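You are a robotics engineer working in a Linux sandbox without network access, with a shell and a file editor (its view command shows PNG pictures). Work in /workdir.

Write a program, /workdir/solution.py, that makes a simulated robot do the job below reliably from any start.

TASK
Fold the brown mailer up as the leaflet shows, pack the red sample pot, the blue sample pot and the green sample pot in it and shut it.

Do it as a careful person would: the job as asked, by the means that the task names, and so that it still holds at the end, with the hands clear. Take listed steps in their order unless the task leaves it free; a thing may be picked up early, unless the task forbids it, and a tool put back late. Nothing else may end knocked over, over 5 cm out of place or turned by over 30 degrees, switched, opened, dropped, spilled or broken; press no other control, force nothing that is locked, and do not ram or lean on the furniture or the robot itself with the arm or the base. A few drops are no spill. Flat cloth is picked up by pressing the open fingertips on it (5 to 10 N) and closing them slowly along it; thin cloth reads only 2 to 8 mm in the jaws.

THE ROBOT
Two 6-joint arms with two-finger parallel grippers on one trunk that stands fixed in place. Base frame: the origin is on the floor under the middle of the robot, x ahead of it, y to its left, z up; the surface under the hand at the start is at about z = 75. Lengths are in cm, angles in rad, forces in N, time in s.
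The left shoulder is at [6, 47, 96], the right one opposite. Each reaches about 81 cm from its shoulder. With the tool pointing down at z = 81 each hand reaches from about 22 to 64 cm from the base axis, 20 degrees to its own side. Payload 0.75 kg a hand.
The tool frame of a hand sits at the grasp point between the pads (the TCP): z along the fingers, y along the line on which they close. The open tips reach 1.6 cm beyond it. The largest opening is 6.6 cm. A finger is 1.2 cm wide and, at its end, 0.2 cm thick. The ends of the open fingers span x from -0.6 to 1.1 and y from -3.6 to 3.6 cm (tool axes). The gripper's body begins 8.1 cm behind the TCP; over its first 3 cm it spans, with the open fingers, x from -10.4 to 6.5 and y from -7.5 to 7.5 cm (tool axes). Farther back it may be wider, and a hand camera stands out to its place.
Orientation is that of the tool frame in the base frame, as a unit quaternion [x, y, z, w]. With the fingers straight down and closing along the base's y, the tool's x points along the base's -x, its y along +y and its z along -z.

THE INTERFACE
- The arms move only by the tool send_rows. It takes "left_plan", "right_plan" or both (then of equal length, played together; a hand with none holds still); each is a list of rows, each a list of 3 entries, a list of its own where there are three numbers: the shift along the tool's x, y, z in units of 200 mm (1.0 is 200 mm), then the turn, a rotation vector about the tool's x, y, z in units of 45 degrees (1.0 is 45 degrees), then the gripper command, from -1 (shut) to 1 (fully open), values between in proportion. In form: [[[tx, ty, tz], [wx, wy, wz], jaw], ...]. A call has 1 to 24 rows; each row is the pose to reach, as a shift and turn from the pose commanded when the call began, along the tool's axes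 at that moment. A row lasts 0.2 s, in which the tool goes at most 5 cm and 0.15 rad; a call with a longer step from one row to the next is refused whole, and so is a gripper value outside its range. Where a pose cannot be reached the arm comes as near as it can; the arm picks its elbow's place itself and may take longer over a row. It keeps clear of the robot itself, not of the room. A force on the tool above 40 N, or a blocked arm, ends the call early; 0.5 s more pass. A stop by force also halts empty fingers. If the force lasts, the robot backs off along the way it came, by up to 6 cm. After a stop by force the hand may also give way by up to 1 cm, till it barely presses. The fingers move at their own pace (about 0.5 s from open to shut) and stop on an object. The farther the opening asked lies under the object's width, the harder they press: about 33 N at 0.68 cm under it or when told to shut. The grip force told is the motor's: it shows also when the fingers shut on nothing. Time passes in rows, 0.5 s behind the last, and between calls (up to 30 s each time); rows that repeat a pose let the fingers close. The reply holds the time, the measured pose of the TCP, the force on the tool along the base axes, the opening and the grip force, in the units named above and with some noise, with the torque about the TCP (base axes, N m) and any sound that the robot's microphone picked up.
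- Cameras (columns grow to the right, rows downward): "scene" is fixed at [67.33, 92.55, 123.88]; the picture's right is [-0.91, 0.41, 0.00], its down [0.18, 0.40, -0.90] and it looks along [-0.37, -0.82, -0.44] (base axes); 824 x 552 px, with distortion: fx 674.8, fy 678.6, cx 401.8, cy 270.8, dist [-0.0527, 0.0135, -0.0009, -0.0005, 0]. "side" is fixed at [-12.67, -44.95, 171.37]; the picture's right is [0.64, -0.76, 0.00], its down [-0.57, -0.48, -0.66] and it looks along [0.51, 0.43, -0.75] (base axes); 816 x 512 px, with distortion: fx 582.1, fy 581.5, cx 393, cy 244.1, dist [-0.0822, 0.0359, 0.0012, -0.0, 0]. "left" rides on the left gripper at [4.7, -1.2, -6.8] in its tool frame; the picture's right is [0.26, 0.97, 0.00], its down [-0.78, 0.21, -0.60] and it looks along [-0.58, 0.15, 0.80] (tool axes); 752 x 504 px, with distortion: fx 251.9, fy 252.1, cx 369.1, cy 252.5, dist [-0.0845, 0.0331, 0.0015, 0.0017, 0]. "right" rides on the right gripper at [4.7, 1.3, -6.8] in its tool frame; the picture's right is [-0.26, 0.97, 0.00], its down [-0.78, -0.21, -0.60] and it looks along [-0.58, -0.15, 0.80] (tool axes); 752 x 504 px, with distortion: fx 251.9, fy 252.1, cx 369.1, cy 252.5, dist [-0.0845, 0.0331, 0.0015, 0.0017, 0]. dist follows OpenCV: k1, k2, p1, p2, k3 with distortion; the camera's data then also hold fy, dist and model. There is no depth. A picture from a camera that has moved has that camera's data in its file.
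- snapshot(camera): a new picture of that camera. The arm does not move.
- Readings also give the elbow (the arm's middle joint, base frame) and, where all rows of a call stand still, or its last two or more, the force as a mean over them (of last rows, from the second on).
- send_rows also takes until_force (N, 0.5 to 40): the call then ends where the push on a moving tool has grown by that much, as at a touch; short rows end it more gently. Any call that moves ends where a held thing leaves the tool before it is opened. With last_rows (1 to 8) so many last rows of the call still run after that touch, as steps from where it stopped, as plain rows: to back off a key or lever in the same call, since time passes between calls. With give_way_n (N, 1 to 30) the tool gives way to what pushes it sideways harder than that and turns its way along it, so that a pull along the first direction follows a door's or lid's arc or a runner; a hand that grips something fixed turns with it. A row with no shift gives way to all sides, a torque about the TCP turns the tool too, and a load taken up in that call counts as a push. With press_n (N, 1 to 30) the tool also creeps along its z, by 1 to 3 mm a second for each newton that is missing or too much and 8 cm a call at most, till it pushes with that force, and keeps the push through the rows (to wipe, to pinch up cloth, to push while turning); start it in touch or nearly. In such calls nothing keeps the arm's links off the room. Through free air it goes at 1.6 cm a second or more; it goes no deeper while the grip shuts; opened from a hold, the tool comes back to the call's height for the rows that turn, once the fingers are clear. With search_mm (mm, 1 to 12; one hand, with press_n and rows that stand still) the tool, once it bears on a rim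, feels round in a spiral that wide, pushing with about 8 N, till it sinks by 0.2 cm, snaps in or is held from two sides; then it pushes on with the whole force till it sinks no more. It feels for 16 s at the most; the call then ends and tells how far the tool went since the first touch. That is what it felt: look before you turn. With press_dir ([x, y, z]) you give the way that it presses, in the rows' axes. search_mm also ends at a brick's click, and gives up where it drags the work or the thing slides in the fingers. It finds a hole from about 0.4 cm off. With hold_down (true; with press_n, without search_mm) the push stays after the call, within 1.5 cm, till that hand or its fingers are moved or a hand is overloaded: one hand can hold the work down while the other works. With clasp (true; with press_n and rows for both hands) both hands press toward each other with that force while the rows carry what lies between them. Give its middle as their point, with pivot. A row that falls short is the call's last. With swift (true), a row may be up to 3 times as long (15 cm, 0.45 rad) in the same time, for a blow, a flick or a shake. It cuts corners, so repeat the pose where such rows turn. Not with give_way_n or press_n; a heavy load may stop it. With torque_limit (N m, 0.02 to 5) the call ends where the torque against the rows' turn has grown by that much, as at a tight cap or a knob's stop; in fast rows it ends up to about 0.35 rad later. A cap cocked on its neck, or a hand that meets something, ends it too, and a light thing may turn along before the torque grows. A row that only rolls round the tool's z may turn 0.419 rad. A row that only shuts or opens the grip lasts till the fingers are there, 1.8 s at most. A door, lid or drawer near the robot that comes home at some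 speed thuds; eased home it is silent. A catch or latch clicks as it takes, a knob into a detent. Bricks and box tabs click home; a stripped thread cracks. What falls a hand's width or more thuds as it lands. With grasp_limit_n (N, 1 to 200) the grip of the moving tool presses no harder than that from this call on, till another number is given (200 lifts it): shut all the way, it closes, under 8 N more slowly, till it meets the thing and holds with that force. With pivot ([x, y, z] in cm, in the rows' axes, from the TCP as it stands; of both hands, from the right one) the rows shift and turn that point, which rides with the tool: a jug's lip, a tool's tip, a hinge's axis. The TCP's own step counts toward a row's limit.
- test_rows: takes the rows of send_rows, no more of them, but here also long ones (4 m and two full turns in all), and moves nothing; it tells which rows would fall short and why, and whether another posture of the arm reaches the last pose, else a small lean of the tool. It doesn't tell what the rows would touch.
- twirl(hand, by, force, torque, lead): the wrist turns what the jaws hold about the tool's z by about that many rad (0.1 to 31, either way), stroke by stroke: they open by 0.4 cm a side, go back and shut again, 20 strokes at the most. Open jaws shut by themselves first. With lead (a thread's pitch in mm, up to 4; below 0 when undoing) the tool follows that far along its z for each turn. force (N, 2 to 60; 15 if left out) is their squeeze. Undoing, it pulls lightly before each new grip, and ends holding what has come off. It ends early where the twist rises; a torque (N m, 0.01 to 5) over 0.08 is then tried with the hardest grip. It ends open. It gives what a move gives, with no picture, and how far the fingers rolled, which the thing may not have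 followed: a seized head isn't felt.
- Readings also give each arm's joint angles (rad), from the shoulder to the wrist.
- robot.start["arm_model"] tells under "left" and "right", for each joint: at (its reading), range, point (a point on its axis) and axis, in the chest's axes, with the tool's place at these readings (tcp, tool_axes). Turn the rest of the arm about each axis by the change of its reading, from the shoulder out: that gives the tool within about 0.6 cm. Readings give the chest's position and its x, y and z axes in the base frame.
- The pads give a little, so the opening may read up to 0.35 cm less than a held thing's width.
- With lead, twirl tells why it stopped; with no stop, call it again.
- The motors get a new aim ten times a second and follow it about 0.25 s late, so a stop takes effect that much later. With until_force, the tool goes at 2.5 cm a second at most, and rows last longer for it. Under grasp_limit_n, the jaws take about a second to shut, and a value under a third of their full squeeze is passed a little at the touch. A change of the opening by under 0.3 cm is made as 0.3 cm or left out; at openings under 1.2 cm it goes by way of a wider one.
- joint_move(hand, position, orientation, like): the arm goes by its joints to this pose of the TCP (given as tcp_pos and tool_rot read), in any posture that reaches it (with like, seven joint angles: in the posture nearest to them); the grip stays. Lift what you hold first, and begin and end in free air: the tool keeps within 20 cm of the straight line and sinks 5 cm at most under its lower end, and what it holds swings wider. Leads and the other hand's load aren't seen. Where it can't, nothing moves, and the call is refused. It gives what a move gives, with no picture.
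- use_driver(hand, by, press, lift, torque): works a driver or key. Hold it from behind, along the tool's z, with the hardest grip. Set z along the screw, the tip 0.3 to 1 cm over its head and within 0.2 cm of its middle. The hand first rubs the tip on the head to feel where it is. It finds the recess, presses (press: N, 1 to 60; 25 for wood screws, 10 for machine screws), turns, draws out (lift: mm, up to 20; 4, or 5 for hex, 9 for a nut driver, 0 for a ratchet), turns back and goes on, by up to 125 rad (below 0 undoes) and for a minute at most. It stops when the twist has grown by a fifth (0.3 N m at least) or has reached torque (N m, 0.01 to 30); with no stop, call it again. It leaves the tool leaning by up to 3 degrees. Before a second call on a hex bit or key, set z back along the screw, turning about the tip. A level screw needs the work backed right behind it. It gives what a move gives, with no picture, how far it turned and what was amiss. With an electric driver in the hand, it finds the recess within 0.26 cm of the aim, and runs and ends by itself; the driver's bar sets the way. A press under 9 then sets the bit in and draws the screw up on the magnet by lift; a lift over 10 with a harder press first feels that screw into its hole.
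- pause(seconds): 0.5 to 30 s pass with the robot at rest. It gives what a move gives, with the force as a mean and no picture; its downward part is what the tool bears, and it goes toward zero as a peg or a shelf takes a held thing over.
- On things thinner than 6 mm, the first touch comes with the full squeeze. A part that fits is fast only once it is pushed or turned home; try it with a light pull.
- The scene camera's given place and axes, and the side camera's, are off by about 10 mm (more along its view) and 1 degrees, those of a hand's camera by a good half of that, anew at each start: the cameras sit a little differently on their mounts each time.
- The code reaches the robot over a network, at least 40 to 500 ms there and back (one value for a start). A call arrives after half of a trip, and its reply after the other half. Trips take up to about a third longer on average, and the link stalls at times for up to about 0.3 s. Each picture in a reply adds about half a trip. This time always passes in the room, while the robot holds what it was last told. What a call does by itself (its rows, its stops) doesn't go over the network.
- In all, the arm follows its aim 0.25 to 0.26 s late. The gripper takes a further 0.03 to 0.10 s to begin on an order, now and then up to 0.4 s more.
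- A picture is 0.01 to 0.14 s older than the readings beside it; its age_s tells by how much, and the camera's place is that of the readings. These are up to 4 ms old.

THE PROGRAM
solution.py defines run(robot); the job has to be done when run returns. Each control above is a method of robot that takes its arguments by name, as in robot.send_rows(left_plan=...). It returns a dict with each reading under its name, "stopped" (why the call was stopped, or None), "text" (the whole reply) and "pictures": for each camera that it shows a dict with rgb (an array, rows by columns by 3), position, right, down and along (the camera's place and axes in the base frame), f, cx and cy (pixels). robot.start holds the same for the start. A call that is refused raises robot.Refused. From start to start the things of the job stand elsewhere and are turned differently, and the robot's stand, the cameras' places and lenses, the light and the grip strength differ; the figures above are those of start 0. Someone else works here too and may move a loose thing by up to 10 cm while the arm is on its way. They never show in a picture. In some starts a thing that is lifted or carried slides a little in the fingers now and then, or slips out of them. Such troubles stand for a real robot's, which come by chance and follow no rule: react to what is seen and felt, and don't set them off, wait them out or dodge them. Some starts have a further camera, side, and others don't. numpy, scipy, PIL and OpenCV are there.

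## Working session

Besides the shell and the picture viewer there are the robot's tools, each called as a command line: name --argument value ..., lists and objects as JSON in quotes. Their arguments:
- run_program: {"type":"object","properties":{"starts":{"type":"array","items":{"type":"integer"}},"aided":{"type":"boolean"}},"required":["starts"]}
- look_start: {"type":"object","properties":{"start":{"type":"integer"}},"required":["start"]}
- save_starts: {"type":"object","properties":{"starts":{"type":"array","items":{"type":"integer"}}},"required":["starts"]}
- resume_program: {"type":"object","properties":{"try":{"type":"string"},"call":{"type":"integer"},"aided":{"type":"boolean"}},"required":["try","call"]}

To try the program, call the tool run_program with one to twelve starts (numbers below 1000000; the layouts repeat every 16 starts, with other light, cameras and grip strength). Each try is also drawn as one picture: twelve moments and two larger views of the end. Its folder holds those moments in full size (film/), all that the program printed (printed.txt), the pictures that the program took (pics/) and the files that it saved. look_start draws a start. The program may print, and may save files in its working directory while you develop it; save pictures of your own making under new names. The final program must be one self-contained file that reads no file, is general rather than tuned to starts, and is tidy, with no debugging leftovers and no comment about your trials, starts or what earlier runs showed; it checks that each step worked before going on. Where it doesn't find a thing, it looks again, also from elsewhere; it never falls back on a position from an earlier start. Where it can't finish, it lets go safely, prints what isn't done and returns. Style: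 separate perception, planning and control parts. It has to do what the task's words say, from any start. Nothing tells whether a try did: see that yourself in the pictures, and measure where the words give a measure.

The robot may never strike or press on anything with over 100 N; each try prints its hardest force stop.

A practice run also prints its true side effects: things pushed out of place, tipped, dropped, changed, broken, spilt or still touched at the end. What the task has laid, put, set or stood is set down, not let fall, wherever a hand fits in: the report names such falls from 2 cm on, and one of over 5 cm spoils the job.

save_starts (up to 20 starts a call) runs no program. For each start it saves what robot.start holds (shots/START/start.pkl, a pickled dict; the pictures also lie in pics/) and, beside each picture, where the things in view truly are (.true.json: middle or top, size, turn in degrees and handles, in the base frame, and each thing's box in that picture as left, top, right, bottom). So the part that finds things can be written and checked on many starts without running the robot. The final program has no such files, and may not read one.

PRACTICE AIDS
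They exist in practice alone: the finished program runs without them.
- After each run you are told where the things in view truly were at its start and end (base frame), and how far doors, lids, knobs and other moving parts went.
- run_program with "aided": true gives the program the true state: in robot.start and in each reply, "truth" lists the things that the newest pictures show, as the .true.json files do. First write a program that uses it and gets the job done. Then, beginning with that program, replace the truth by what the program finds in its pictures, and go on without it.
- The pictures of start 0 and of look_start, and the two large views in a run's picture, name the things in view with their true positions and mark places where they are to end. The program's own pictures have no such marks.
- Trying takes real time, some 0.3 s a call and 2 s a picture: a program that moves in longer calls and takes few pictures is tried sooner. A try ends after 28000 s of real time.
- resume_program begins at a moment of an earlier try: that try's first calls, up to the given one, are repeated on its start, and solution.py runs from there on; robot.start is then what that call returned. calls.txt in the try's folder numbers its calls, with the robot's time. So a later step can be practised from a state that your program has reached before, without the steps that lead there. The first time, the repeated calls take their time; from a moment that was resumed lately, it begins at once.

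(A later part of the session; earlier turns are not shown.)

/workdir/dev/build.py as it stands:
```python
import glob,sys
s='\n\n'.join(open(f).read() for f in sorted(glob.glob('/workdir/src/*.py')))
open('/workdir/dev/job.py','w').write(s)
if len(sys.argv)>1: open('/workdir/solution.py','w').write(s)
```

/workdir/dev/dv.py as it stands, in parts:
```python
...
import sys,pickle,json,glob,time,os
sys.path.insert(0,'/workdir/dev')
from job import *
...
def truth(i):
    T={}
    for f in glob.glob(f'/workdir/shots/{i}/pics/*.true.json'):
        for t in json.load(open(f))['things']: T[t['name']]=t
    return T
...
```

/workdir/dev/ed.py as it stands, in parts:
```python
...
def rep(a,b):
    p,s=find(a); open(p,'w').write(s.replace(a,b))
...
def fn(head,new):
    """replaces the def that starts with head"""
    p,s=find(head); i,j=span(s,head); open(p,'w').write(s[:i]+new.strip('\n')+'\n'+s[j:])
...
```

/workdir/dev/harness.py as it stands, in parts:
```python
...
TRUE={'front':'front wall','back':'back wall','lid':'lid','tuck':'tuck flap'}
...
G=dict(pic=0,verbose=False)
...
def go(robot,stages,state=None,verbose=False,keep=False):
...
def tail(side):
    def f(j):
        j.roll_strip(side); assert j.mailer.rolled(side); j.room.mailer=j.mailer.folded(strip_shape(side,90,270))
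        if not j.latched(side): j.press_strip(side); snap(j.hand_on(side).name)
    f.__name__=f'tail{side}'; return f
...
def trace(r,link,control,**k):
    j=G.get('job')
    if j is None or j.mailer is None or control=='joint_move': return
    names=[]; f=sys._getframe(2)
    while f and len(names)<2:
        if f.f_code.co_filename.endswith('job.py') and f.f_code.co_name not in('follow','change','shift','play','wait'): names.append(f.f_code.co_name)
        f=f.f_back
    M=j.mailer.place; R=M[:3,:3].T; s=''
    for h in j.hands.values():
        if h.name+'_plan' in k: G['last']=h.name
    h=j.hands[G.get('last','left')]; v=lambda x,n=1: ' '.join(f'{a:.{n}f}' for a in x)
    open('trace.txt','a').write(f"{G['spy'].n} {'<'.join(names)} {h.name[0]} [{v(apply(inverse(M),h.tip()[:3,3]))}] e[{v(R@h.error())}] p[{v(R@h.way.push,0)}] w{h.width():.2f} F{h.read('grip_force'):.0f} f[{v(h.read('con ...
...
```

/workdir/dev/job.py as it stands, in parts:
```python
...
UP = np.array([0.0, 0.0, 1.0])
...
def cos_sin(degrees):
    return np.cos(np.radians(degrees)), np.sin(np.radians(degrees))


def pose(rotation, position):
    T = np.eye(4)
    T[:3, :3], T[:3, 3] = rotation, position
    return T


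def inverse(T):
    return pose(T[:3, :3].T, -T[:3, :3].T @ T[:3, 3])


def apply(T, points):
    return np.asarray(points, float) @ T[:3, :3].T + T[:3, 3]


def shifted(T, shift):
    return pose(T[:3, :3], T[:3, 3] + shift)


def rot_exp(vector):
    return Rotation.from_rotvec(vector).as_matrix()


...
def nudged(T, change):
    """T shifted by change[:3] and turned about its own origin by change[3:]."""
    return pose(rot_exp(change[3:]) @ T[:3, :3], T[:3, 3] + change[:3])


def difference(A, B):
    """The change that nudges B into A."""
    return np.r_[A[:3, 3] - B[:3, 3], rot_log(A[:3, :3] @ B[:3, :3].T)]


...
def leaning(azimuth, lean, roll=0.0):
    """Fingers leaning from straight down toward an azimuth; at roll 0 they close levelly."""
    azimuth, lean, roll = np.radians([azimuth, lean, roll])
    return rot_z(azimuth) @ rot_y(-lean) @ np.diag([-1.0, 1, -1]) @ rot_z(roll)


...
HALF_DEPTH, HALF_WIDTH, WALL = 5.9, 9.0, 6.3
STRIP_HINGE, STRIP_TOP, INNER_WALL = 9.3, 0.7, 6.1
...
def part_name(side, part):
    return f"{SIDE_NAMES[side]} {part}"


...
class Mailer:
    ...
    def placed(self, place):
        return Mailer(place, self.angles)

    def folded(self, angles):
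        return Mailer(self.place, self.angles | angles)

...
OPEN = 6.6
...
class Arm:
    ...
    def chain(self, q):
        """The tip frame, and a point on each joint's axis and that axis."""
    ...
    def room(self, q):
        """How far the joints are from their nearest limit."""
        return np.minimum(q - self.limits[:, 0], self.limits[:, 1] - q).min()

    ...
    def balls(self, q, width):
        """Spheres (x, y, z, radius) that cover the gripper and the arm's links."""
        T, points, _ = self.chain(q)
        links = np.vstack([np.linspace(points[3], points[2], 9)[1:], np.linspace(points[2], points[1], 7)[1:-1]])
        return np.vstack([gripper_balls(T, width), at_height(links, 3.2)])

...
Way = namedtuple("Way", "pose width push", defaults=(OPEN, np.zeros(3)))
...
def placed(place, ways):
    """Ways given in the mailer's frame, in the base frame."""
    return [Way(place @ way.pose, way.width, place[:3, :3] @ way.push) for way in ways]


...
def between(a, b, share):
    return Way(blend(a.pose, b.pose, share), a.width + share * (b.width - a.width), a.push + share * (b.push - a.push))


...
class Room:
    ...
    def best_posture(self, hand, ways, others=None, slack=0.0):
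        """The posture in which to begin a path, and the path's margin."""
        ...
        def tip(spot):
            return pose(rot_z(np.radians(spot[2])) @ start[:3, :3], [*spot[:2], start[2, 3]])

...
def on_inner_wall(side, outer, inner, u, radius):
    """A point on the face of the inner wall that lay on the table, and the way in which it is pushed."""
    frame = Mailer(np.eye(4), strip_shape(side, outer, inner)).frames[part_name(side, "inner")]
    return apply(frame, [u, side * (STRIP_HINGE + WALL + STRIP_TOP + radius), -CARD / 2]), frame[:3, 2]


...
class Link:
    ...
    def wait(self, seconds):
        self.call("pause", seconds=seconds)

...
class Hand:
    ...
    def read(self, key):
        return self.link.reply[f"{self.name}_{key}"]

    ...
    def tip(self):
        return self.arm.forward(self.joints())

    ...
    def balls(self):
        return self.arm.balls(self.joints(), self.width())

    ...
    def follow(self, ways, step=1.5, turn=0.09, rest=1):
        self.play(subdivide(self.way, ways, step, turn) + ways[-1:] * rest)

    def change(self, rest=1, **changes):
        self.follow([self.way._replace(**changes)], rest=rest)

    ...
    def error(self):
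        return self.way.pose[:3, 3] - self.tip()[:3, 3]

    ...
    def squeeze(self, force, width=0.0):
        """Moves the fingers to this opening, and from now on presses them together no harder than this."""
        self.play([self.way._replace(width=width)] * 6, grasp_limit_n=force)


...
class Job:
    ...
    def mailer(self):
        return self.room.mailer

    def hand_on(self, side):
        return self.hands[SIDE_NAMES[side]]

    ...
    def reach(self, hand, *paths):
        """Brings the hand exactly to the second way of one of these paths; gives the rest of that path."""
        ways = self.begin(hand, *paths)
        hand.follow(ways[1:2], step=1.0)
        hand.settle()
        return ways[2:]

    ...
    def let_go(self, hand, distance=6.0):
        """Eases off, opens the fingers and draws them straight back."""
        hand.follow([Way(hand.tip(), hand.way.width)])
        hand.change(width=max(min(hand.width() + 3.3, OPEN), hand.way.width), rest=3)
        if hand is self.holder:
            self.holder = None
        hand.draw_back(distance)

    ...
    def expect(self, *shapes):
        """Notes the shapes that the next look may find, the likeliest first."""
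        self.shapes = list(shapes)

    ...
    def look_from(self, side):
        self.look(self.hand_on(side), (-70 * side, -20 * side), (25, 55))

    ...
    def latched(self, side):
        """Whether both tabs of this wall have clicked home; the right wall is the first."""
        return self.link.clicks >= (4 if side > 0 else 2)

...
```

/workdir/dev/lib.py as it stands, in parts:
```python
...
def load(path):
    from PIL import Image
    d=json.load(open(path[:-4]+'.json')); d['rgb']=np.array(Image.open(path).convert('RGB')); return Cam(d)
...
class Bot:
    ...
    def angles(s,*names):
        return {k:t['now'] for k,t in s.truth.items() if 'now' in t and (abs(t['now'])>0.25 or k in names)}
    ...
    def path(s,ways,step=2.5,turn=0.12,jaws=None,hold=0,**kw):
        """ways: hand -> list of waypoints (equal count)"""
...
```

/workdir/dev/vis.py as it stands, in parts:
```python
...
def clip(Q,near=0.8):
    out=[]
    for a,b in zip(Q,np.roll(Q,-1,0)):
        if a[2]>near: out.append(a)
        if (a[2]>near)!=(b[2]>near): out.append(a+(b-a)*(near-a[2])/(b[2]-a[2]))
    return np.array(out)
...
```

View /workdir/tmp/m.png

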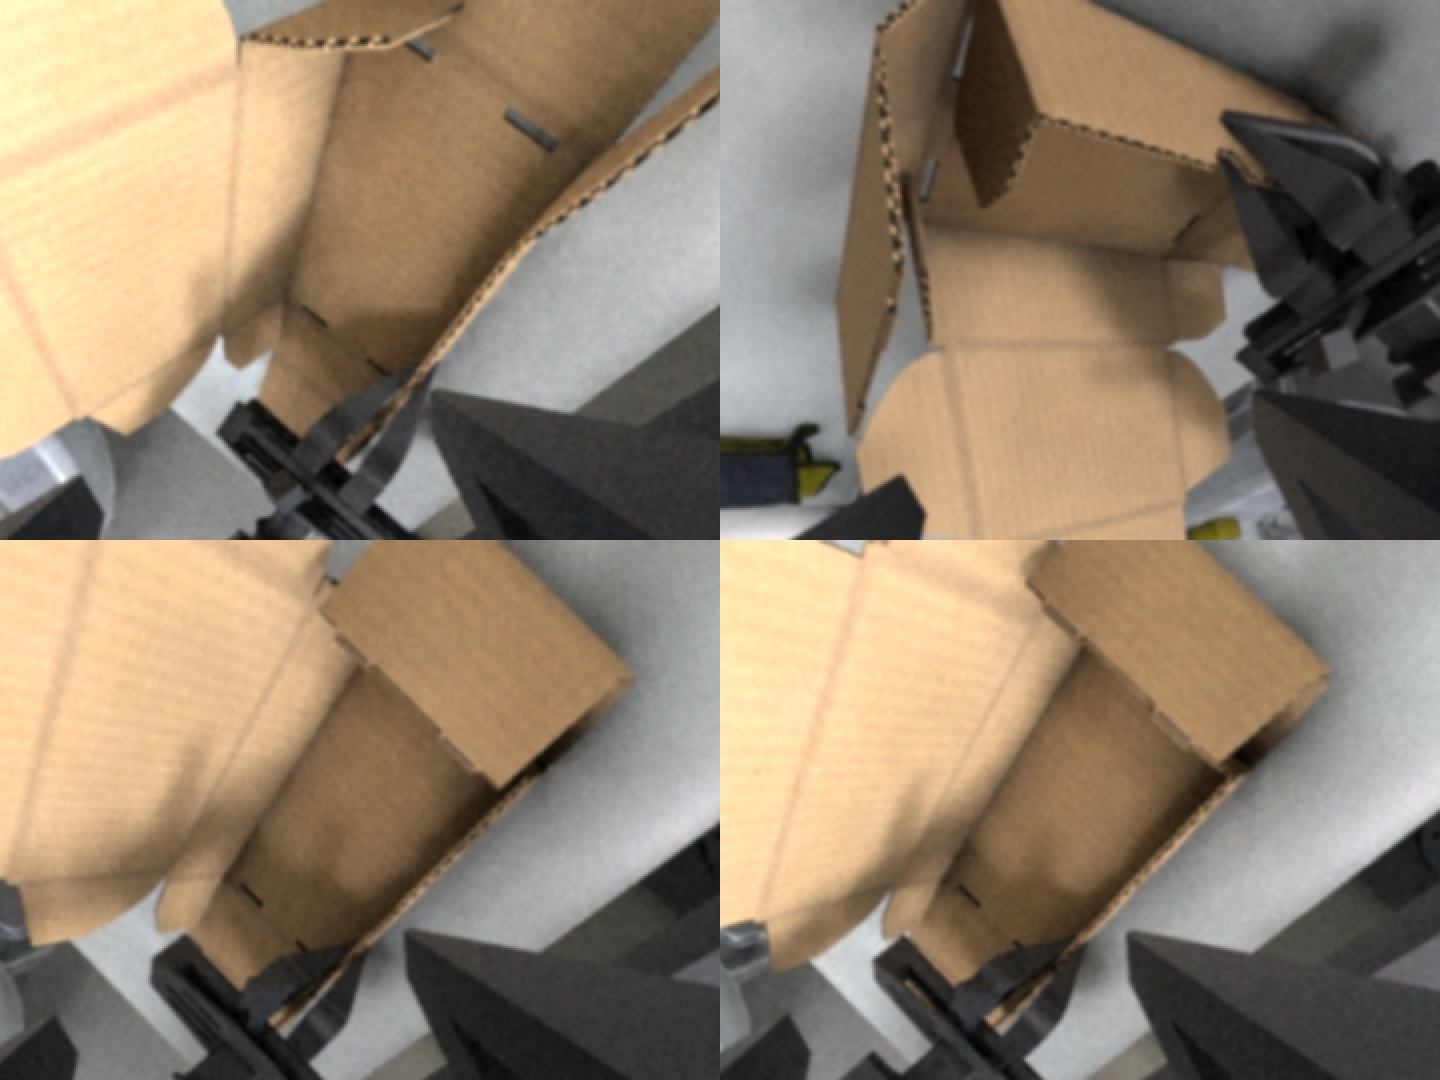

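```bash
cd /workdir && for s in 33 32 34; do echo "### $s"; grep -v "settle" runs/068_start$s/log.txt | cut -c1-250 | sed -e 's/TRUE//' -e 's/lbe=[-0-9]* //g' -e 's/lfe=[-0-9]* //g' -e 's/l[oti]=[-0-9]* //g' | awk '/step3 done/{f=1} f' | head -24; done
```

```text
### 33
== step3 done: call 253 t=508 cpu=7
  place [33.  15.9  0. ]
  [258] grip F=20 l tip [-5.9  0.7  3.5] err [-0.   0.1 -0. ] felt [-1.  1.  1.] w 0.22
  [263] look#15 m=1.00 e=269 [32.7 16.2 -0.2] z78.3 tilt [ -1.1 -12. ] front=89 back=77 rbe=-14 rfe=-15 |  [32.8, 16.4, 78.3] 0.0 tilt12 front=89 back=76 rbe=-14 rfe=-14
  [274] send_rows stopped in row 10 (right hand): the held thing left the tool; the commanded pose is now the measured one []
  [277] pinched F=0.6 r tip [ 5.4 -6.7  4. ] err [-0.4  0.  -1.3] felt [ 2.  4. -2.] w 1.21
  [285] look#16 m=1.00 e=264 [32.6 16.5 -0.2] z78.1 tilt [ -3.  -10.7] front=87 back=86 rbe=98 rfe=-15 |  [32.5, 16.6, 78.0] 1.0 tilt11 front=90 back=83 rbe=94 rfe=-14
== step4 done: call 286 t=578 cpu=2
  [296] pinched F=1.0 r tip [-5.3 -6.6  2.4] err [ 0.3 -0.1  0.3] felt [ 0. -0. -0.] w 1.22
  [304] look#17 m=1.00 e=247 [32.5 16.5  0.4] z77.5 tilt [-3.7 -9.1] front=89 back=84 rbe=98 rfe=92 |  [32.5, 16.8, 77.7] 2.0 tilt10 front=88 back=83 rbe=94 rfe=94
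  [310] look#18 m=1.00 e=263 [33.3 15.7 -0.1] z78.5 tilt [ -4.1 -13. ] front=89 back=83 rbe=98 rfe=92 |  [33.3, 16.0, 78.8] 2.0 tilt14 front=86 back=83 rbe=94 rfe=94
  [317] look#19 m=1.00 e=250 [32.7 15.8 -0.3] z78.4 tilt [ -1.6 -13.2] front=89 back=83 rbe=98 rfe=92 |  [32.7, 16.1, 78.6] 1.0 tilt13 front=89 back=83 rbe=94 rfe=94
== step5 done: call 318 t=639 cpu=1
  [335] look#20 m=1.00 e=314 [32.7 15.9 -0. ] z78.0 tilt [ -3.6 -10.5] front=90 back=83 rbe=98 rfe=92 ro=52 rt=20 ri=13 |  [32.7, 16.1, 78.2] 1.0 tilt11 front=87 back=83 rbe=94 rfe=94 ro=52 rt=31 ri=2
  place [35.02 14.39 10.  ]
  [347] grip F=20 l tip [-5.6  3.9  3.5] err [-0.3  0.1  0. ] felt [-0. -0.  1.] w 0.2
  [352] look#21 m=0.99 e=257 [34.9 14.2 10.6] z76.5 tilt [-1.   8.6] front=90 back=82 rbe=98 rfe=92 ro=50 rt=21 ri=13 |  [35.0, 14.4, 76.5] 11.0 tilt9 front=90 back=81 rbe=93 rfe=94 ro=51 rt=30 ri=2
  [375] look#22 m=0.99 e=250 [35.  14.3 10.8] z76.2 tilt [-0.5  6.4] front=87 back=84 rbe=98 rfe=92 ro=51 rt=47 ri=66 |  [34.8, 14.6, 76.2] 12.0 tilt7 front=90 back=84 rbe=89 rfe=94 ro=51 rt=52 ri=6
Trouble: the right wall does not stay rolled in.
  !! [375] t=774 lock_side
    [34.8, 14.6, 76.2] 12.0 tilt7 front=90 back=84 rbe=89 rfe=94 ro=51 rt=52 ri=6
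  [387] look#24 m=0.97 e=199 [35.4 14.1 11.4] z75.1 tilt [-0.  0.] front=90 back=82 rbe=98 rfe=92 ro=51 rt=47 ri=67 |  [35.3, 14.3, 75.1] 12.0 tilt0 front=89 back=82 rbe=89 rfe=94 ro=51 rt=52 ri=6
  place [35.37 13.95 11.42]
  [397] grip F=20 l tip [-5.8  3.   3.4] err [-0.1  0.   0.1] felt [-3.  7.  8.] w 0.22
### 32
== step3 done: call 218 t=444 cpu=4
  place [33.  21.9  0. ]
  [225] grip F=32 l tip [-5.9  0.8  3.5] err [-0. -0.  0.] felt [-1.  0.  1.] w 0.19
  [234] look#12 m=1.00 e=241 [32.7 21.6 -0.8] z78.5 tilt [ -1.5 -12.5] front=91 back=86 rbe=-8 rfe=-18 |  [33.3, 21.7, 78.5] -1.0 tilt13 front=89 back=84 rbe=-17 rfe=-17
  [244] pinched F=1.4 r tip [ 5.  -6.8  2.8] err [ 0.   0.1 -0.1] felt [ 1.  3. -1.] w 1.16
  [252] look#13 m=1.00 e=237 [32.7 21.7 -0.3] z78.0 tilt [ -2.7 -10.7] front=91 back=90 rbe=33 rfe=-18 |  [33.1, 22.0, 78.0] 0.0 tilt11 front=89 back=88 rbe=32 rfe=-17 ro=-2
Trouble: the right back ear does not stay folded.
  !! [252] t=526 fold_ear
    [33.1, 22.0, 78.0] 0.0 tilt11 front=89 back=88 rbe=32 rfe=-17 ro=-2
  [269] look#15 m=0.94 e=165 [33.2 21.9  0.2] z75.2 tilt [-0. -0.] front=93 back=77 lid=-6 tuck=2 lw=-2 rbe=33 rfe=-13 rw=-8 |  [33.6, 22.2, 76.2] -1.0 tilt5 front=89 back=77 rbe=34 rfe=-17 ro=3 rt=2 ri=2
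  [272] look#16 m=0.98 e=143 [33.  21.7 -0.6] z75.2 tilt [ 0. -0.] front=89 back=71 lid=-2 tuck=-2 lw=14 rbe=31 rfe=-17 rw=4 |  [33.6, 22.2, 76.2] -1.0 tilt5 front=89 back=77 rbe=34 rfe=-17 ro=3 rt=2 ri=2
Trouble: no room to work on the mailer.
  !! [276] t=563 fold_ear>tip_up>g>choose_place
    [33.6, 22.2, 76.2] -1.0 tilt5 front=89 back=77 rbe=34 rfe=-17 ro=3 rt=2 ri=2
  [281] look#18 m=0.95 e=131 [33.2 22.4 -0.1] z75.2 tilt [ 0. -0.] front=90 back=75 lid=-2 tuck=-2 lw=14 rbe=31 rfe=-17 rw=4 |  [33.6, 22.2, 76.2] -1.0 tilt5 front=89 back=77 rbe=34 rfe=-17 ro=3 rt=2 ri=2
  [284] look#19 m=0.98 e=109 [32.9 21.9 -1.5] z75.2 tilt [ 0. -0.] front=89 back=74 lid=-2 tuck=-2 lw=14 rbe=28 rfe=-17 rw=4 |  [33.6, 22.2, 76.2] -1.0 tilt5 front=89 back=77 rbe=34 rfe=-17 ro=3 rt=2 ri=2
Trouble: no room to work on the mailer.
  !! [288] t=592 fold_ear>tip_up>g>choose_place
    [33.6, 22.2, 76.2] -1.0 tilt5 front=89 back=77 rbe=34 rfe=-17 ro=3 rt=2 ri=2
FAILED <function steps.<locals>.stage.<locals>.f at 0x7f750c2e0b80> Trouble('gave up') []
    [33.6, 22.2, 76.2] -1.0 tilt5 front=89 back=77 rbe=34 rfe=-17 ro=3 rt=2 ri=2
### 34
== step3 done: call 188 t=361 cpu=3
  place [35.  18.9  0. ]
  [197] grip F=33 l tip [-5.9  0.7  3.6] err [-0.   0.1 -0.1] felt [-0.  0.  1.] w 0.18
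  [205] look#10 m=1.00 e=277 [34.6 18.9 -0.8] z78.5 tilt [ -1.8 -12.3] front=89 back=86 rbe=-17 rfe=-18 |  [34.1, 18.6, 78.5] -1.0 tilt13 front=88 back=84 rbe=-17 rfe=-17
  [216] pinched F=0.2 r tip [ 5.3 -6.6  2.9] err [-0.2 -0.1 -0.2] felt [0. 1. 0.] w 1.22
  [224] look#11 m=0.99 e=244 [34.8 18.9 -1.4] z78.1 tilt [ -4.3 -10.5] front=90 back=90 rbe=31 rfe=-18 |  [34.2, 18.6, 78.1] -1.0 tilt11 front=86 back=88 rbe=31 rfe=-17 ro=-2
  [232] look#12 m=0.99 e=253 [34.7 19.3 -0.4] z78.4 tilt [ -1.6 -12.5] front=91 back=87 rbe=31 rfe=-18 |  [34.1, 19.0, 78.4] 0.0 tilt13 front=89 back=86 rbe=31 rfe=-17 ro=-2
Trouble: the right back ear does not stay folded.
  !! [232] t=438 fold_ear
    [34.1, 19.0, 78.4] 0.0 tilt13 front=89 back=86 rbe=31 rfe=-17 ro=-2
  [251] look#14 m=0.94 e=133 [34.7 20.3 -0.3] z75.2 tilt [-0. -0.] front=91 back=78 rbe=31 rfe=-18 |  [33.7, 18.9, 76.5] -1.0 tilt6 front=89 back=78 rbe=33 rfe=-17 ro=3
  [254] look#15 m=0.89 e=119 [34.6 19.7 -0.8] z75.2 tilt [-0. -0.] front=89 back=78 lid=5 tuck=-2 lw=2 rbe=31 rfe=-15 rw=-6 |  [33.7, 18.9, 76.5] -1.0 tilt6 front=89 back=78 rbe=33 rfe=-17 ro=3
  [258] look#16 m=0.94 e=148 [34.6 18.7 -2.7] z75.2 tilt [-0. -0.] front=89 back=74 lid=12 tuck=7 lw=8 rbe=31 rfe=-14 rw=-16 |  [33.7, 18.9, 76.5] -1.0 tilt6 front=89 back=78 rbe=33 rfe=-17 ro=3
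  [263] look#17 m=0.93 e=121 [34.1 19.9 -2.1] z75.1 tilt [-0. -0.] front=90 back=77 lid=-3 tuck=3 lw=7 rbe=31 rfe=-9 rw=-2 |  [33.7, 18.9, 76.5] -1.0 tilt6 front=89 back=78 rbe=33 rfe=-17 ro=3
Trouble: the mailer does not look as it should.
  !! [263] t=479 look
    [33.7, 18.9, 76.5] -1.0 tilt6 front=89 back=78 rbe=33 rfe=-17 ro=3
  [270] look#19 m=0.94 e=149 [34.8 20.3 -0.2] z75.1 tilt [-0. -0.] front=91 back=78 rbe=31 rfe=-18 |  [33.7, 18.9, 76.5] -1.0 tilt6 front=89 back=78 rbe=33 rfe=-17 ro=3
  [273] look#20 m=0.89 e=109 [34.6 19.7 -0.8] z75.2 tilt [-0. -0.] front=88 back=78 lid=5 tuck=-2 lw=2 rbe=31 rfe=-21 rw=-6 |  [33.7, 18.9, 76.5] -1.0 tilt6 front=89 back=78 rbe=33 rfe=-17 ro=3
  [277] look#21 m=0.94 e=147 [34.5 18.7 -2.6] z75.2 tilt [-0. -0.] front=89 back=74 lid=13 tuck=6 lw=8 rbe=31 rfe=-14 rw=-15 |  [33.7, 18.9, 76.5] -1.0 tilt6 front=89 back=78 rbe=33 rfe=-17 ro=3
  [282] look#22 m=0.93 e=120 [34.  19.9 -1.9] z75.1 tilt [-0. -0.] front=90 back=78 lid=-4 tuck=3 lw=8 rbe=31 rfe=-10 rw=-2 |  [33.7, 18.9, 76.5] -1.0 tilt6 front=89 back=78 rbe=33 rfe=-17 ro=3
Trouble: the mailer does not look as it should.
  !! [282] t=503 look
    [33.7, 18.9, 76.5] -1.0 tilt6 front=89 back=78 rbe=33 rfe=-17 ro=3
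```

```bash
cd /workdir && cat dev/ed.py && cat > tmp/e1.py <<'E'
import sys; sys.path.insert(0,'/workdir/dev')
from ed import *
rep('e_move','''    def change(self, rest=1, **changes):''','''    def stiffness(self):
        T, points, axes = self.arm.chain(self.q)
        levers = np.cross(axes, T[:3, 3] - points)
        return np.linalg.inv(levers.T @ (levers / self.STIFFNESS[:, None]))

    def insist(self, ways, holder, limit):
        """Goes through the ways one by one, adding up to limit to their push where the work holds the tip back.

        The ways move along with the hand that holds the work, as far as that gives way."""
        start, extra = holder.tip(), np.zeros(3)
        for way in ways:
            give = difference(holder.tip(), start) * [1, 1, 0, 0, 0, 1]
            way, = placed(nudged(start, give) @ inverse(start), [way])
            self.follow([way._replace(push=way.push + extra)], step=0.4, rest=0)
            extra = np.clip(extra + 0.6 * self.stiffness() @ self.error(), -limit, limit)

    def change(self, rest=1, **changes):''')
E
python3 tmp/e1.py; python3 - <<'E'
import sys; sys.path.insert(0,'/workdir/dev')
import os; os.system('python3 /workdir/dev/build.py')
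from dv import *
j,n,t=pickle.load(open('/workdir/runs/054_start3/s274.pkl','rb')) if os.path.exists('/workdir/runs/054_start3/s274.pkl') else (None,0,0)
print(os.popen('cat /workdir/solution.py').read())
for h in j.hands.values(): print(h.name,h.stiffness(),np.linalg.eigvalsh(h.stiffness()))
print(j.mailer.angles, j.holder.name)
E
```

```text
"""tiny edit helpers for the src files"""
import glob
def find(t):
    c=[(p,open(p).read()) for p in sorted(glob.glob('/workdir/src/*.py'))]; c=[(p,s) for p,s in c if t in s]
    assert len(c)==1 and c[0][1].count(t)==1,(t,[(p,s.count(t)) for p,s in c]); return c[0]
def rep(a,b):
    p,s=find(a); open(p,'w').write(s.replace(a,b))
def span(s,head):
    i=s.index(head); i=s.rfind('\n',0,i)+1; ind=len(s[i:])-len(s[i:].lstrip(' ')); j=s.index('\n',i)+1; end=j
    while j<len(s):
        k=s.find('\n',j); k=len(s) if k<0 else k+1; l=s[j:k]
        if l.strip():
            if len(l)-len(l.lstrip(' '))<=ind: break
            end=k
        j=k
    return i,end
def fn(head,new):
    """replaces the def that starts with head"""
    p,s=find(head); i,j=span(s,head); open(p,'w').write(s[:i]+new.strip('\n')+'\n'+s[j:])
def drop(head):
    p,s=find(head); i,j=span(s,head); open(p,'w').write(s[:i]+s[j:].lstrip('\n'))
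def after(head,new):
    p,s=find(head); i,j=span(s,head); gap='\n' if new.strip('\n').startswith(' ') else '\n\n'; open(p,'w').write(s[:j]+gap+new.strip('\n')+'\n'+s[j:])
def show(*heads):
    for head in heads: p,s=find(head); i,j=span(s,head); print(s[i:j])
import sys; sys.path.insert(0,'/workdir/dev')
from harness import *
def run(robot):
    go(robot,[tail(-1)],state='/workdir/runs/054_start3/s274.pkl',keep=True)
Traceback (most recent call last):
  File "/workdir/tmp/e1.py", line 3, in <module>
    rep('e_move','''    def change(self, rest=1, **changes):''','''    def stiffness(self):
    ~~~^^^^^^^^^^^^^^^^^^^^^^^^^^^^^^^^^^^^^^^^^^^^^^^^^^^^^^^^^^^^^^^^^^^^^^^^^^^^^^^^^^^^
TypeError: rep() takes 2 positional arguments but 3 were given
Traceback (most recent call last):
  File "<stdin>", line 6, in <module>
AttributeError: 'Hand' object has no attribute 'stiffness'
```

```bash
cd /workdir && sed -i "s/rep('e_move',/rep(/" tmp/e1.py && cat >> tmp/e1.py <<'E'
fn('def strip_shape(','''
def strip_shape(side, outer, inner):
    """The creases of a side strip whose outer and inner walls have turned by these angles from flat."""
    top = np.interp(inner - outer, [0, 32, 60, 120, 180], [0, 30, 50, 72, 90])
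    return {part_name(side, "outer"): outer, part_name(side, "top"): top, part_name(side, "inner"): inner - outer - top}
''')
fn('def roll_push(','''
def roll_push(side, outer, inner):
    """One fingertip pushes the inner wall over, while the other keeps outside the outer wall."""
    point, onward = on_inner_wall(side, outer, inner, 0.6, np.interp(inner, [100, 230], [3.5, 3.9]))
    point = point - onward * np.interp(inner, [80, 120, 180], [0.8, 0.2, 0])
    beyond = STRIP_HINGE + WALL * cos_sin(outer)[0] + np.interp(inner, [195, 215, 250], [1.0, 0.6, 0.2])
    width = max(beyond - point[1] * side, 1.4 if inner < 200 else 0)
    inward = np.interp(outer, [50, 90], [0, 1.5]) * np.interp(inner, [205, 230], [1, 0])
    down = np.interp(inner, [110, 190, 230, 255], [0, 3, 2.5, 0])
    return Way(pose(leaning(0, 20, 180), point + [0, side * width / 2, 0]), width, np.array([0, -side * inward, -down]))
''')
fn('def strip_roll(','''
def strip_roll(side, outer=53, inner=84, tilt=27):
    """Rolls a side strip, raised to these angles, over the ears, till its tabs are just short of the base.

    One that is half rolled already is first pushed upright by the outer finger, with the hand tilted."""
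    if inner - outer < 90:
        upright = max(inner + 105 - outer, 135)
        ways = [roll_push(side, *station) for station in np.linspace((outer, inner), (90, upright), 6)]
        away = -on_inner_wall(side, outer, inner, 0, 0)[1]
        shifts = (2 * away + 4 * UP, 1.5 * away)
    else:
        upright, R, ways = min(inner + 88 - outer, 215), rot_exp([-side * np.radians(tilt), 0, 0]) @ leaning(0, 20, 180), []
        for angle in np.linspace(outer - 4, 90, 5):
            c, s = cos_sin(angle)
            pad = np.array([0.6, side * (STRIP_HINGE + 5 * c + 0.2), 5 * s])
            ways.append(Way(pose(R, pad - R[:, 1] * np.sign(R[1, 1]) * side * OPEN / 2), OPEN, np.array([0, -side * 2.5 * s, 0])))
        ways += [between(ways[-1], roll_push(side, 90, upright), share) for share in (0.35, 0.7, 1)]
        shifts = (np.array([0, side, 0]) - 4 * R[:, 2], np.array([0, side, 0]))
    ways += [roll_push(side, 90, angle) for angle in range(150, 241, 15) if angle > upright + 4]
    return [Way(shifted(ways[0].pose, shift), ways[0].width) for shift in shifts] + ways


def strip_pinch(side):
    return [roll_push(side, 90, angle) for angle in (255, 270)]
''')
fn('    def roll_strip(','''
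    def roll_strip(self, side):
        """Rolls the raised strip over, lets its top yield, and draws the inner wall down into its slots."""
        hand, strip = self.hand_on(side), self.mailer.strip(side)
        ways = self.reach(hand, *(placed(self.mailer.place, strip_roll(side, *strip, tilt) + strip_pinch(side))
                                  for tilt in (27, 20, 35)))
        self.expect(*(strip_shape(side, *angles) for angles in ((90, 270), (52, 162), (53, 84))))
        hand.insist(ways[:-2], self.holder, 4)
        self.link.wait(8)
        hand.insist(ways[-2:], self.holder, 4)
        hand.follow([Way(hand.tip(), 0.0, 2 * UP)], rest=5)
        try:
            hand.squeeze(10)
            for force in (8, 12, 16, 16):
                if not self.latched(side) and apply(inverse(self.mailer.place), hand.tip()[:3, 3])[2] > 1.6:
                    hand.follow([Way(hand.tip(), 0.0, -force * UP)], rest=6)
            hand.follow([Way(hand.tip(), 0.0, -3 * UP)])
        finally:
            hand.squeeze(200, 3.0)
        self.let_go(hand)
        self.look_from(side)
''')
E
python3 tmp/e1.py && python3 dev/build.py && sed -i "s/if f.f_code.co_filename.endswith('job.py') and f.f_code.co_name not in('follow','change','shift','play','wait')/if f.f_code.co_filename.endswith('job.py') and f.f_code.co_name not in('follow','change','shift','play','wait')/" dev/harness.py && python3 - <<'E'
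import sys; sys.path.insert(0,'/workdir/dev')
from dv import *
j,n,t=pickle.load(open('/workdir/runs/054_start3/s274.pkl','rb'))
for h in j.hands.values(): print(h.name,h.stiffness().round(1).tolist(),np.linalg.eigvalsh(h.stiffness()))
print({k:round(v) for k,v in j.mailer.angles.items()}, j.holder.name)
for st in ((51,84),(52,165)):
  for tilt in (27,20,35):
    w=strip_roll(-1,*st,tilt)+strip_pinch(-1)
    print(st,tilt,len(w),j.room.best_posture(j.right,placed(j.mailer.place,w),j.left.balls()))
  for x in w: print(x.pose[:3,3].round(1),x.pose[:3,1].round(2),round(x.width,1),x.push.round(1))
E
```

```text
left [[4.6, -4.4, -6.2], [-4.4, 10.2, 11.1], [-6.2, 11.1, 23.2]] [ 2.23  4.12 31.7 ]
right [[4.4, 6.5, -3.6], [6.5, 14.7, -7.6], [-3.6, -7.6, 8.2]] [ 1.27  3.3  22.71]
{'base': 0, 'front': 102, 'back': 83, 'lid': 0, 'tuck': 0, 'left back ear': 8, 'left front ear': 7, 'left wing': 0, 'left outer': 0, 'left top': 0, 'left inner': 0, 'right back ear': 95, 'right front ear': 92, 'right wing': 0, 'right outer': 53, 'right top': 19, 'right inner': 16} left
(51, 84) 27 17 (array([ 1.09,  0.43,  1.64, -0.36,  0.81, -1.79]), np.float64(1.8110248867992873))
(51, 84) 20 17 (array([ 1.09,  0.43,  1.64, -0.36,  0.81, -1.79]), np.float64(1.8110248867992873))
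(51, 84) 35 17 (array([ 1.09,  0.43,  1.64, -0.36,  0.81, -1.79]), np.float64(1.8110248867992873))
[  0.6 -17.3  12.9] [ 0. -1.  0.] 1.4 [0. 0. 0.]
[  0.6 -16.8   9. ] [ 0. -1.  0.] 1.4 [0. 0. 0.]
[  0.6 -15.3   9.1] [ 0. -1.  0.] 1.4 [ 0.  0. -0.]
[  0.6 -13.7   9.8] [ 0. -1.  0.] 1.4 [ 0.   0.3 -0. ]
[  0.6 -12.   10.2] [ 0. -1.  0.] 1.5 [ 0.   0.6 -0. ]
[  0.6 -10.8  10.2] [ 0. -1.  0.] 2.5 [ 0.   0.9 -0.2]
[ 0.6 -9.5 10. ] [ 0. -1.  0.] 3.3 [ 0.   1.2 -0.6]
[ 0.6 -8.3  9.6] [ 0. -1.  0.] 4.0 [ 0.   1.5 -1. ]
[ 0.6 -8.   8.9] [ 0. -1.  0.] 4.6 [ 0.   1.5 -1.5]
[ 0.6 -7.8  8. ] [ 0. -1.  0.] 5.1 [ 0.   1.5 -2.1]
[ 0.6 -7.6  6.9] [ 0. -1.  0.] 5.4 [ 0.   1.5 -2.6]
[ 0.6 -7.6  5.9] [ 0. -1.  0.] 5.3 [ 0.   1.5 -2.9]
[ 0.6 -7.6  4.9] [ 0. -1.  0.] 4.8 [ 0.   1.2 -2.8]
[ 0.6 -7.8  4. ] [ 0. -1.  0.] 4.0 [ 0.   0.3 -2.6]
[ 0.6 -8.1  3.3] [ 0. -1.  0.] 3.1 [ 0.   0.  -1.5]
[ 0.6 -8.5  2.8] [ 0. -1.  0.] 2.1 [ 0.  0. -0.]
[ 0.6 -9.   2.6] [ 0. -1.  0.] 1.1 [ 0.  0. -0.]
(52, 165) 27 15 (array([ 1.08,  0.47,  1.86, -0.55,  0.13, -1.41]), np.float64(0.2744294333200522))
(52, 165) 20 15 (array([ 1.11,  0.51,  1.74, -0.41,  0.33, -1.58]), np.float64(1.5723878262282742))
(52, 165) 35 15 (array([1.05, 0.46, 1.97, 3.09, 0.11, 1.25]), -inf)
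[ -0.8 -13.3   8.7] [ 0.   -0.82 -0.57] 6.6 [0. 0. 0.]
[  0.6 -11.1   5.6] [ 0.   -0.82 -0.57] 6.6 [0. 0. 0.]
[  0.6 -10.1   5.6] [ 0.   -0.82 -0.57] 6.6 [0.  1.9 0. ]
[ 0.6 -9.4  6.2] [ 0.   -0.82 -0.57] 6.6 [0.  2.1 0. ]
[ 0.6 -8.6  6.6] [ 0.   -0.82 -0.57] 6.6 [0.  2.3 0. ]
[ 0.6 -7.7  6.8] [ 0.   -0.82 -0.57] 6.6 [0.  2.5 0. ]
[ 0.6 -6.8  6.9] [ 0.   -0.82 -0.57] 6.6 [0.  2.5 0. ]
[ 0.6 -7.1  6.4] [ 0.   -0.92 -0.39] 6.1 [ 0.   2.2 -1. ]
[ 0.6 -7.4  5.9] [ 0.   -0.98 -0.18] 5.6 [ 0.   1.8 -2. ]
[ 0.6 -7.6  5.5] [ 0. -1. -0.] 5.1 [ 0.   1.5 -2.9]
[ 0.6 -7.6  4.9] [ 0. -1.  0.] 4.8 [ 0.   1.2 -2.8]
[ 0.6 -7.8  4. ] [ 0. -1.  0.] 4.0 [ 0.   0.3 -2.6]
[ 0.6 -8.1  3.3] [ 0. -1.  0.] 3.1 [ 0.   0.  -1.5]
[ 0.6 -8.5  2.8] [ 0. -1.  0.] 2.1 [ 0.  0. -0.]
[ 0.6 -9.   2.6] [ 0. -1.  0.] 1.1 [ 0.  0. -0.]
```

```bash
cd /workdir && cat > tmp/e1.py <<'E'
import sys; sys.path.insert(0,'/workdir/dev')
from ed import *
fn('    def stiffness(','''
    def stiffness(self):
        """The stiffness (N/cm) of the tip against card, which gives a little too."""
        T, points, axes = self.arm.chain(self.q)
        levers = np.cross(axes, T[:3, 3] - points)
        return np.linalg.inv(levers.T @ (levers / self.STIFFNESS[:, None]) + 0.15 * np.eye(3))
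''')
rep('''            extra = np.clip(extra + 0.6 * self.stiffness() @ self.error(), -limit, limit)
''','''            extra = extra + 0.75 * self.stiffness() @ self.error()
            extra *= limit / max(np.linalg.norm(extra), limit)
''')
E
python3 tmp/e1.py && python3 dev/build.py && cat >> dev/harness.py <<'E'
def true_angles():
    s=G['spy']; return {k:s.truth[v]['now'] for k,v in TRUE.items() if v in s.truth and 'now' in s.truth[v]}
def cheat(j): j.room.mailer=j.mailer.folded(true_angles())
E
cat > solution.py <<'E'
import sys; sys.path.insert(0,'/workdir/dev')
from harness import *
def run(robot):
    go(robot,[cheat,tail(-1)],state='/workdir/runs/054_start3/s274.pkl',keep=True)
E
cat > dev/tr.sh <<'E'
# compact trace: sh dev/tr.sh RUN [from] [to]
awk -v a=${2:-0} -v b=${3:-99999} '$1>=a && $1<=b' /workdir/runs/$1*/trace.txt | sed -e 's/<[a-z_<>]* / /' -e 's/front=9[01] //' -e 's/lbe=[0-9] //' -e 's/lfe=[0-9] //' -e 's/-0\.0/0/g' -e 's/-0\([] ]\)/0\1/g' -e 's/, /,/' -e 's/ f\[[^]]*\]//' | cut -c1-170
E
```

```text
(no output)
```

resume_program --try "054_start3" --call 274 --aided true

```text
start 3: the program ran to its end; ended at 632 s after 37 calls; force stops 0; side effects: mailer front is still touched; picture: runs/070_start3/film.png
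truly, at the start (base frame, cm): brown mailer middle [41.7, 22.1, 75.1], turned -90.0 degrees; red sample pot middle [27.2, -13.0, 77.2], turned -84.0 degrees; brown mailer inside top [42.1, 22.1, 75.3], turned -90.0 degrees; blue sample pot middle [34.6, -12.2, 77.2], turned -84.0 degrees; green sample pot middle [42.1, -11.4, 77.2], turned -84.0 degrees; sample board middle [34.6, -12.2, 75.2], turned -84.0 degrees; brown mailer front wall middle [32.7, 22.1, 75.1], turned to 0.0 degrees (shut 90.0, open 0.0); brown mailer left front ear middle [32.7, 33.7, 75.1], turned to -0.0 degrees (shut 90.0, open 0.0); brown mailer right inner wall middle [41.7, 2.7, 75.1], turned to 0.0 degrees (shut 90.0, open 0.0); brown mailer right front ear middle [32.8, 10.4, 75.1], turned to -0.0 degrees (shut 90.0, open 0.0); brown mailer left outer wall middle [41.6, 34.6, 75.1], turned to -0.0 degrees (shut 90.0, open 0.0); brown mailer right outer wall middle [41.7, 9.6, 75.1], turned to -0.0 degrees (shut 90.0, open 0.0); brown mailer right wall top middle [41.7, 6.1, 75.1], turned to 0.0 degrees (shut 90.0, open 0.0); brown mailer back wall middle [50.7, 22.1, 75.1], turned to -0.0 degrees (shut 90.0, open 0.0); brown mailer left wall top middle [41.6, 38.1, 75.1], turned to 0.0 degrees (shut 90.0, open 0.0); old toothbrush middle [48.0, -31.0, 75.8], turned -86.0 degrees
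truly, at the end (base frame, cm): brown mailer middle [34.3, 14.0, 76.3], turned -92.0 degrees; red sample pot middle [27.2, -13.0, 77.2], turned -84.0 degrees; brown mailer inside top [34.7, 13.9, 76.5], turned -92.0 degrees; blue sample pot middle [34.6, -12.2, 77.2], turned -84.0 degrees; green sample pot middle [42.1, -11.4, 77.2], turned -84.0 degrees; brown mailer front wall middle [28.4, 13.7, 79.4], turned to 90.1 degrees (shut 90.0, open 0.0); brown mailer left front ear middle [29.0, 25.3, 80.8], turned to 5.4 degrees (shut 90.0, open 0.0); brown mailer left outer wall middle [34.7, 26.3, 77.9], turned to 0.5 degrees (shut 90.0, open 0.0); brown mailer back wall middle [40.3, 13.4, 79.5], turned to 88.0 degrees (shut 90.0, open 0.0); brown mailer left wall top middle [34.8, 29.8, 78.4], turned to 1.1 degrees (shut 90.0, open 0.0); brown mailer right front ear middle [30.7, 4.7, 78.2], turned to 89.5 degrees (shut 90.0, open 0.0); brown mailer left back ear middle [40.4, 24.9, 80.8], turned to 5.2 degrees (shut 90.0, open 0.0); brown mailer right inner wall middle [34.0, 5.0, 78.5], turned to 99.3 degrees (shut 90.0, open 0.0); brown mailer right wall top middle [34.0, 4.2, 81.5], turned to 80.0 degrees (shut 90.0, open 0.0); brown mailer right outer wall middle [34.0, 4.3, 78.3], turned to 89.6 degrees (shut 90.0, open 0.0); brown mailer lid middle [40.6, 12.2, 88.3], turned to 0.1 degrees (shut 90.0, open 0.0)
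truly, parts that move: brown mailer front wall turns from 90 (shut) to 0 (open) degrees: 0 at the start, 0 to 90.4 on the way, 90.1 at the end; brown mailer left front ear turns from 90 (shut) to 0 (open) degrees: -0 at the start, -0 to 5.5 on the way, 5.4 at the end; brown mailer right inner wall turns from 90 (shut) to 0 (open) degrees: 0 at the start, 0 to 103.8 on the way, 99.3 at the end; brown mailer right front ear turns from 90 (shut) to 0 (open) degrees: -0 at the start, -0 to 95.6 on the way, 89.5 at the end; brown mailer left outer wall turns from 90 (shut) to 0 (open) degrees: -0 at the start, -0 to 0.6 on the way, 0.5 at the end; brown mailer right outer wall turns from 90 (shut) to 0 (open) degrees: -0 at the start, -0 to 90.6 on the way, 89.6 at the end; brown mailer right wall top turns from 90 (shut) to 0 (open) degrees: 0 at the start, 0 to 88.7 on the way, 80 at the end; brown mailer back wall turns from 90 (shut) to 0 (open) degrees: -0 at the start, -0 to 88 on the way, 88 at the end
```

```bash
cd /workdir; sh dev/tr.sh 070; grep -v "^  \[" runs/070*/log.txt | cut -c1-200; grep click runs/070*/log.txt
```

```text
275  l [-5.8 3.1 3.6] e[0.1 0.1 0.1] p[0 0 0] w0.19 F33 | [34.6,14.1] -1.0 t8 back=82 rbe=96 rfe=96 ro=51 rt=33
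276 travel r [-3.6 -10.1 21.0] e[0.1 0.1 0.2] p[0 0 0] w1.34 F0 | [34.6,14.1] -1.0 t8 back=82 rbe=96 rfe=96 ro=51 rt=33
279 reach r [0.6 -16.9 9.1] e[0.0 0.1 -0.1] p[0 0 0] w1.34 F0 | [34.5,14.1] -1.0 t8 back=82 rbe=96 rfe=96 ro=51 rt=33
280 insist r [0.6 -15.3 9.2] e[0 0.0 -0.1] p[0 0 0] w1.34 F0 | [34.5,14.1] -1.0 t8 back=82 rbe=96 rfe=96 ro=54 rt=36 ri=2
281 insist r [0.5 -13.5 9.7] e[0.1 0 0.1] p[0 0 0] w1.34 F0 | [34.5,14.1] -1.0 t8 back=82 rbe=96 rfe=96 ro=62 rt=36 ri=2
282 insist r [0.5 -11.9 10.1] e[0.2 -0.1 0.0] p[0 1 0] w1.66 F0 | [34.5,14.1] -1.0 t8 back=82 rbe=96 rfe=96 ro=69 rt=36 ri=2
283 insist r [0.5 -10.6 10.1] e[0.2 -0.1 0.1] p[0 1 0] w2.64 F0 | [34.5,14.1] -1.0 t8 back=82 rbe=96 rfe=96 ro=76 rt=38 ri=2
284 insist r [0.4 -9.3 9.9] e[0.2 -0.2 0.1] p[0 1 -1] w3.31 F0 | [34.5,14.1] -1.0 t8 back=82 rbe=96 rfe=96 ro=85 rt=39 ri=2
285 insist r [0.4 -8.3 9.3] e[0.3 0.0 0.3] p[0 1 -1] w4.01 F0 | [34.5,14.1] -1.0 t8 back=82 rbe=96 rfe=96 ro=90 rt=46 ri=4
286 insist r [0.5 -7.8 8.8] e[0.2 -0.2 0.1] p[0 1 -1] w4.56 F0 | [34.5,14.1] -1.0 t8 back=82 rbe=96 rfe=96 ro=90 rt=55 ri=7
287 insist r [0.5 -7.5 8.0] e[0.1 -0.2 0.0] p[0 1 -1] w5.16 F0 | [34.5,14.1] -1.0 t8 back=82 rbe=96 rfe=96 ro=90 rt=65 ri=9
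288 insist r [0.5 -7.4 7.0] e[0.1 -0.2 -0.1] p[0 1 -1] w5.47 F0 | [34.5,14.1] -1.0 t8 back=82 rbe=96 rfe=96 ro=90 rt=78 ri=10
289 insist r [0.5 -7.4 6.1] e[0.1 -0.2 -0.2] p[0 0 -2] w5.47 F0 | [34.5,14.1] -1.0 t8 back=82 rbe=97 rfe=96 ro=91 rt=80 ri=21
290 insist r [0.5 -7.6 4.9] e[0.0 0.0 0.0] p[1 0 -2] w4.78 F0 | [34.5,14.1] -1.0 t8 back=82 rbe=93 rfe=96 ro=90 rt=79 ri=43
291 insist r [0.8 -7.9 4.0] e[-0.2 0.2 0] p[1 -1 -2] w4.01 F1 | [34.5,14.1] -1.0 t8 back=83 rbe=89 rfe=94 ro=88 rt=83 ri=56
292 insist r [1.0 -8.1 3.4] e[-0.4 0.1 -0.2] p[0 -1 -1] w3.07 F1 | [34.5,14.1] -1.0 t8 back=83 rbe=89 rfe=92 ro=88 rt=83 ri=68
293 roll_strip r [1.0 -8.4 3.1] e[-0.4 0.4 0.1] p[0 -1 -1] w3.07 F1 | [34.5,14.1] -1.0 t8 back=84 rbe=89 rfe=91 ro=89 rt=88 ri=68
294 insist r [0.8 -8.4 2.8] e[-0.2 -0.1 0] p[0 0 0] w2.04 F1 | [34.5,14.0] -2.0 t8 back=84 rbe=89 rfe=90 ro=89 rt=89 ri=76
295 insist r [0.7 -8.9 2.9] e[-0.2 -0.1 -0.3] p[0 0 0] w1.06 F2 | [34.4,14.0] -1.0 t7 back=84 rbe=90 rfe=90 ro=90 rt=75 ri=104
296 insist r [0.7 -8.9 2.9] e[-0.2 -0.1 -0.3] p[0 0 0] w1.03 F0 | [34.4,14.0] -2.0 t7 back=84 rbe=90 rfe=90 ro=90 rt=76 ri=103
297 insist r [0.5 -8.9 2.8] e[0 -0.1 -0.3] p[0 0 0] w1.03 F1 | [34.4,14.0] -2.0 t7 back=84 rbe=90 rfe=90 ro=90 rt=76 ri=103
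298 roll_strip r [0.8 -8.8 3.1] e[-0.3 -0.1 -0.3] p[0 0 2] w0.84 F33 | [34.5,14.1] -1.0 t7 back=84 rbe=90 rfe=90 ro=90 rt=77 ri=103
299 squeeze r [0.9 -8.7 3.2] e[-0.3 -0.1 -0.4] p[0 0 2] w0.89 F12 | [34.6,14.1] 0.0 t7 back=84 rbe=90 rfe=90 ro=90 rt=77 ri=103
300 roll_strip r [0.4 -9.0 2.9] e[0.5 0.3 0.3] p[0 -1 -8] w0.89 F11 | [34.2,13.9] -2.0 t7 back=84 rbe=90 rfe=90 ro=90 rt=77 ri=103
301 roll_strip r [0.1 -9.2 2.9] e[0.3 0.1 0.0] p[0 -2 -12] w0.89 F11 | [34.1,13.7] -3.0 t7 back=88 rbe=90 rfe=90 ro=90 rt=80 ri=100
302 roll_strip r [-0.1 -9.2 2.9] e[0.1 0.0 0.0] p[0 0 -3] w0.89 F12 | [34.1,13.7] -3.0 t7 back=88 rbe=90 rfe=90 ro=90 rt=80 ri=100
303 squeeze r [0 -9.0 3.0] e[0.1 -0.2 -0.1] p[0 0 -3] w3.00 F0 | [34.3,13.9] -2.0 t7 back=88 rbe=90 rfe=90 ro=90 rt=80 ri=99
304 let_go r [0.2 -8.7 3.6] e[-0.2 -0.4 -0.6] p[0 0 0] w3.00 F0 | [34.3,13.9] -2.0 t7 back=88 rbe=90 rfe=90 ro=90 rt=80 ri=99
305 let_go r [0.3 -8.6 3.7] e[-0.3 -0.4 -0.7] p[0 0 0] w6.29 F0 | [34.3,13.9] -2.0 t7 back=88 rbe=90 rfe=90 ro=90 rt=80 ri=99
306 draw_back r [-1.5 -8.6 9.5] e[-0.2 -0.4 -0.7] p[0 0 0] w6.29 F0 | [34.3,13.9] -2.0 t7 back=88 rbe=90 rfe=90 ro=90 rt=80 ri=99
307 travel r [-1.6 -8.7 9.6] e[-0.1 -0.3 -0.8] p[0 0 0] w6.60 F0 | [34.3,14.0] -2.0 t7 back=88 rbe=90 rfe=90 ro=90 rt=80 ri=99
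309 view_from r [-5.3 -4.9 26.0] e[0.0 0.1 0.4] p[0 0 0] w6.60 F0 | [34.3,14.0] -2.0 t7 back=88 rbe=90 rfe=90 ro=90 rt=80 ri=99
311  r [-4.6 -5.5 26.4] e[0.0 0.0 0.4] p[0 0 0] w6.60 F0 | [34.3,14.0] -2.0 t7 back=88 rbe=90 rfe=90 ro=90 rt=80 ri=99
== cheat done: call 275 t=568 cpu=0
== tail-1 done: call 311 t=632 cpu=1
  [301] send_rows None ['heard: click, click']
```

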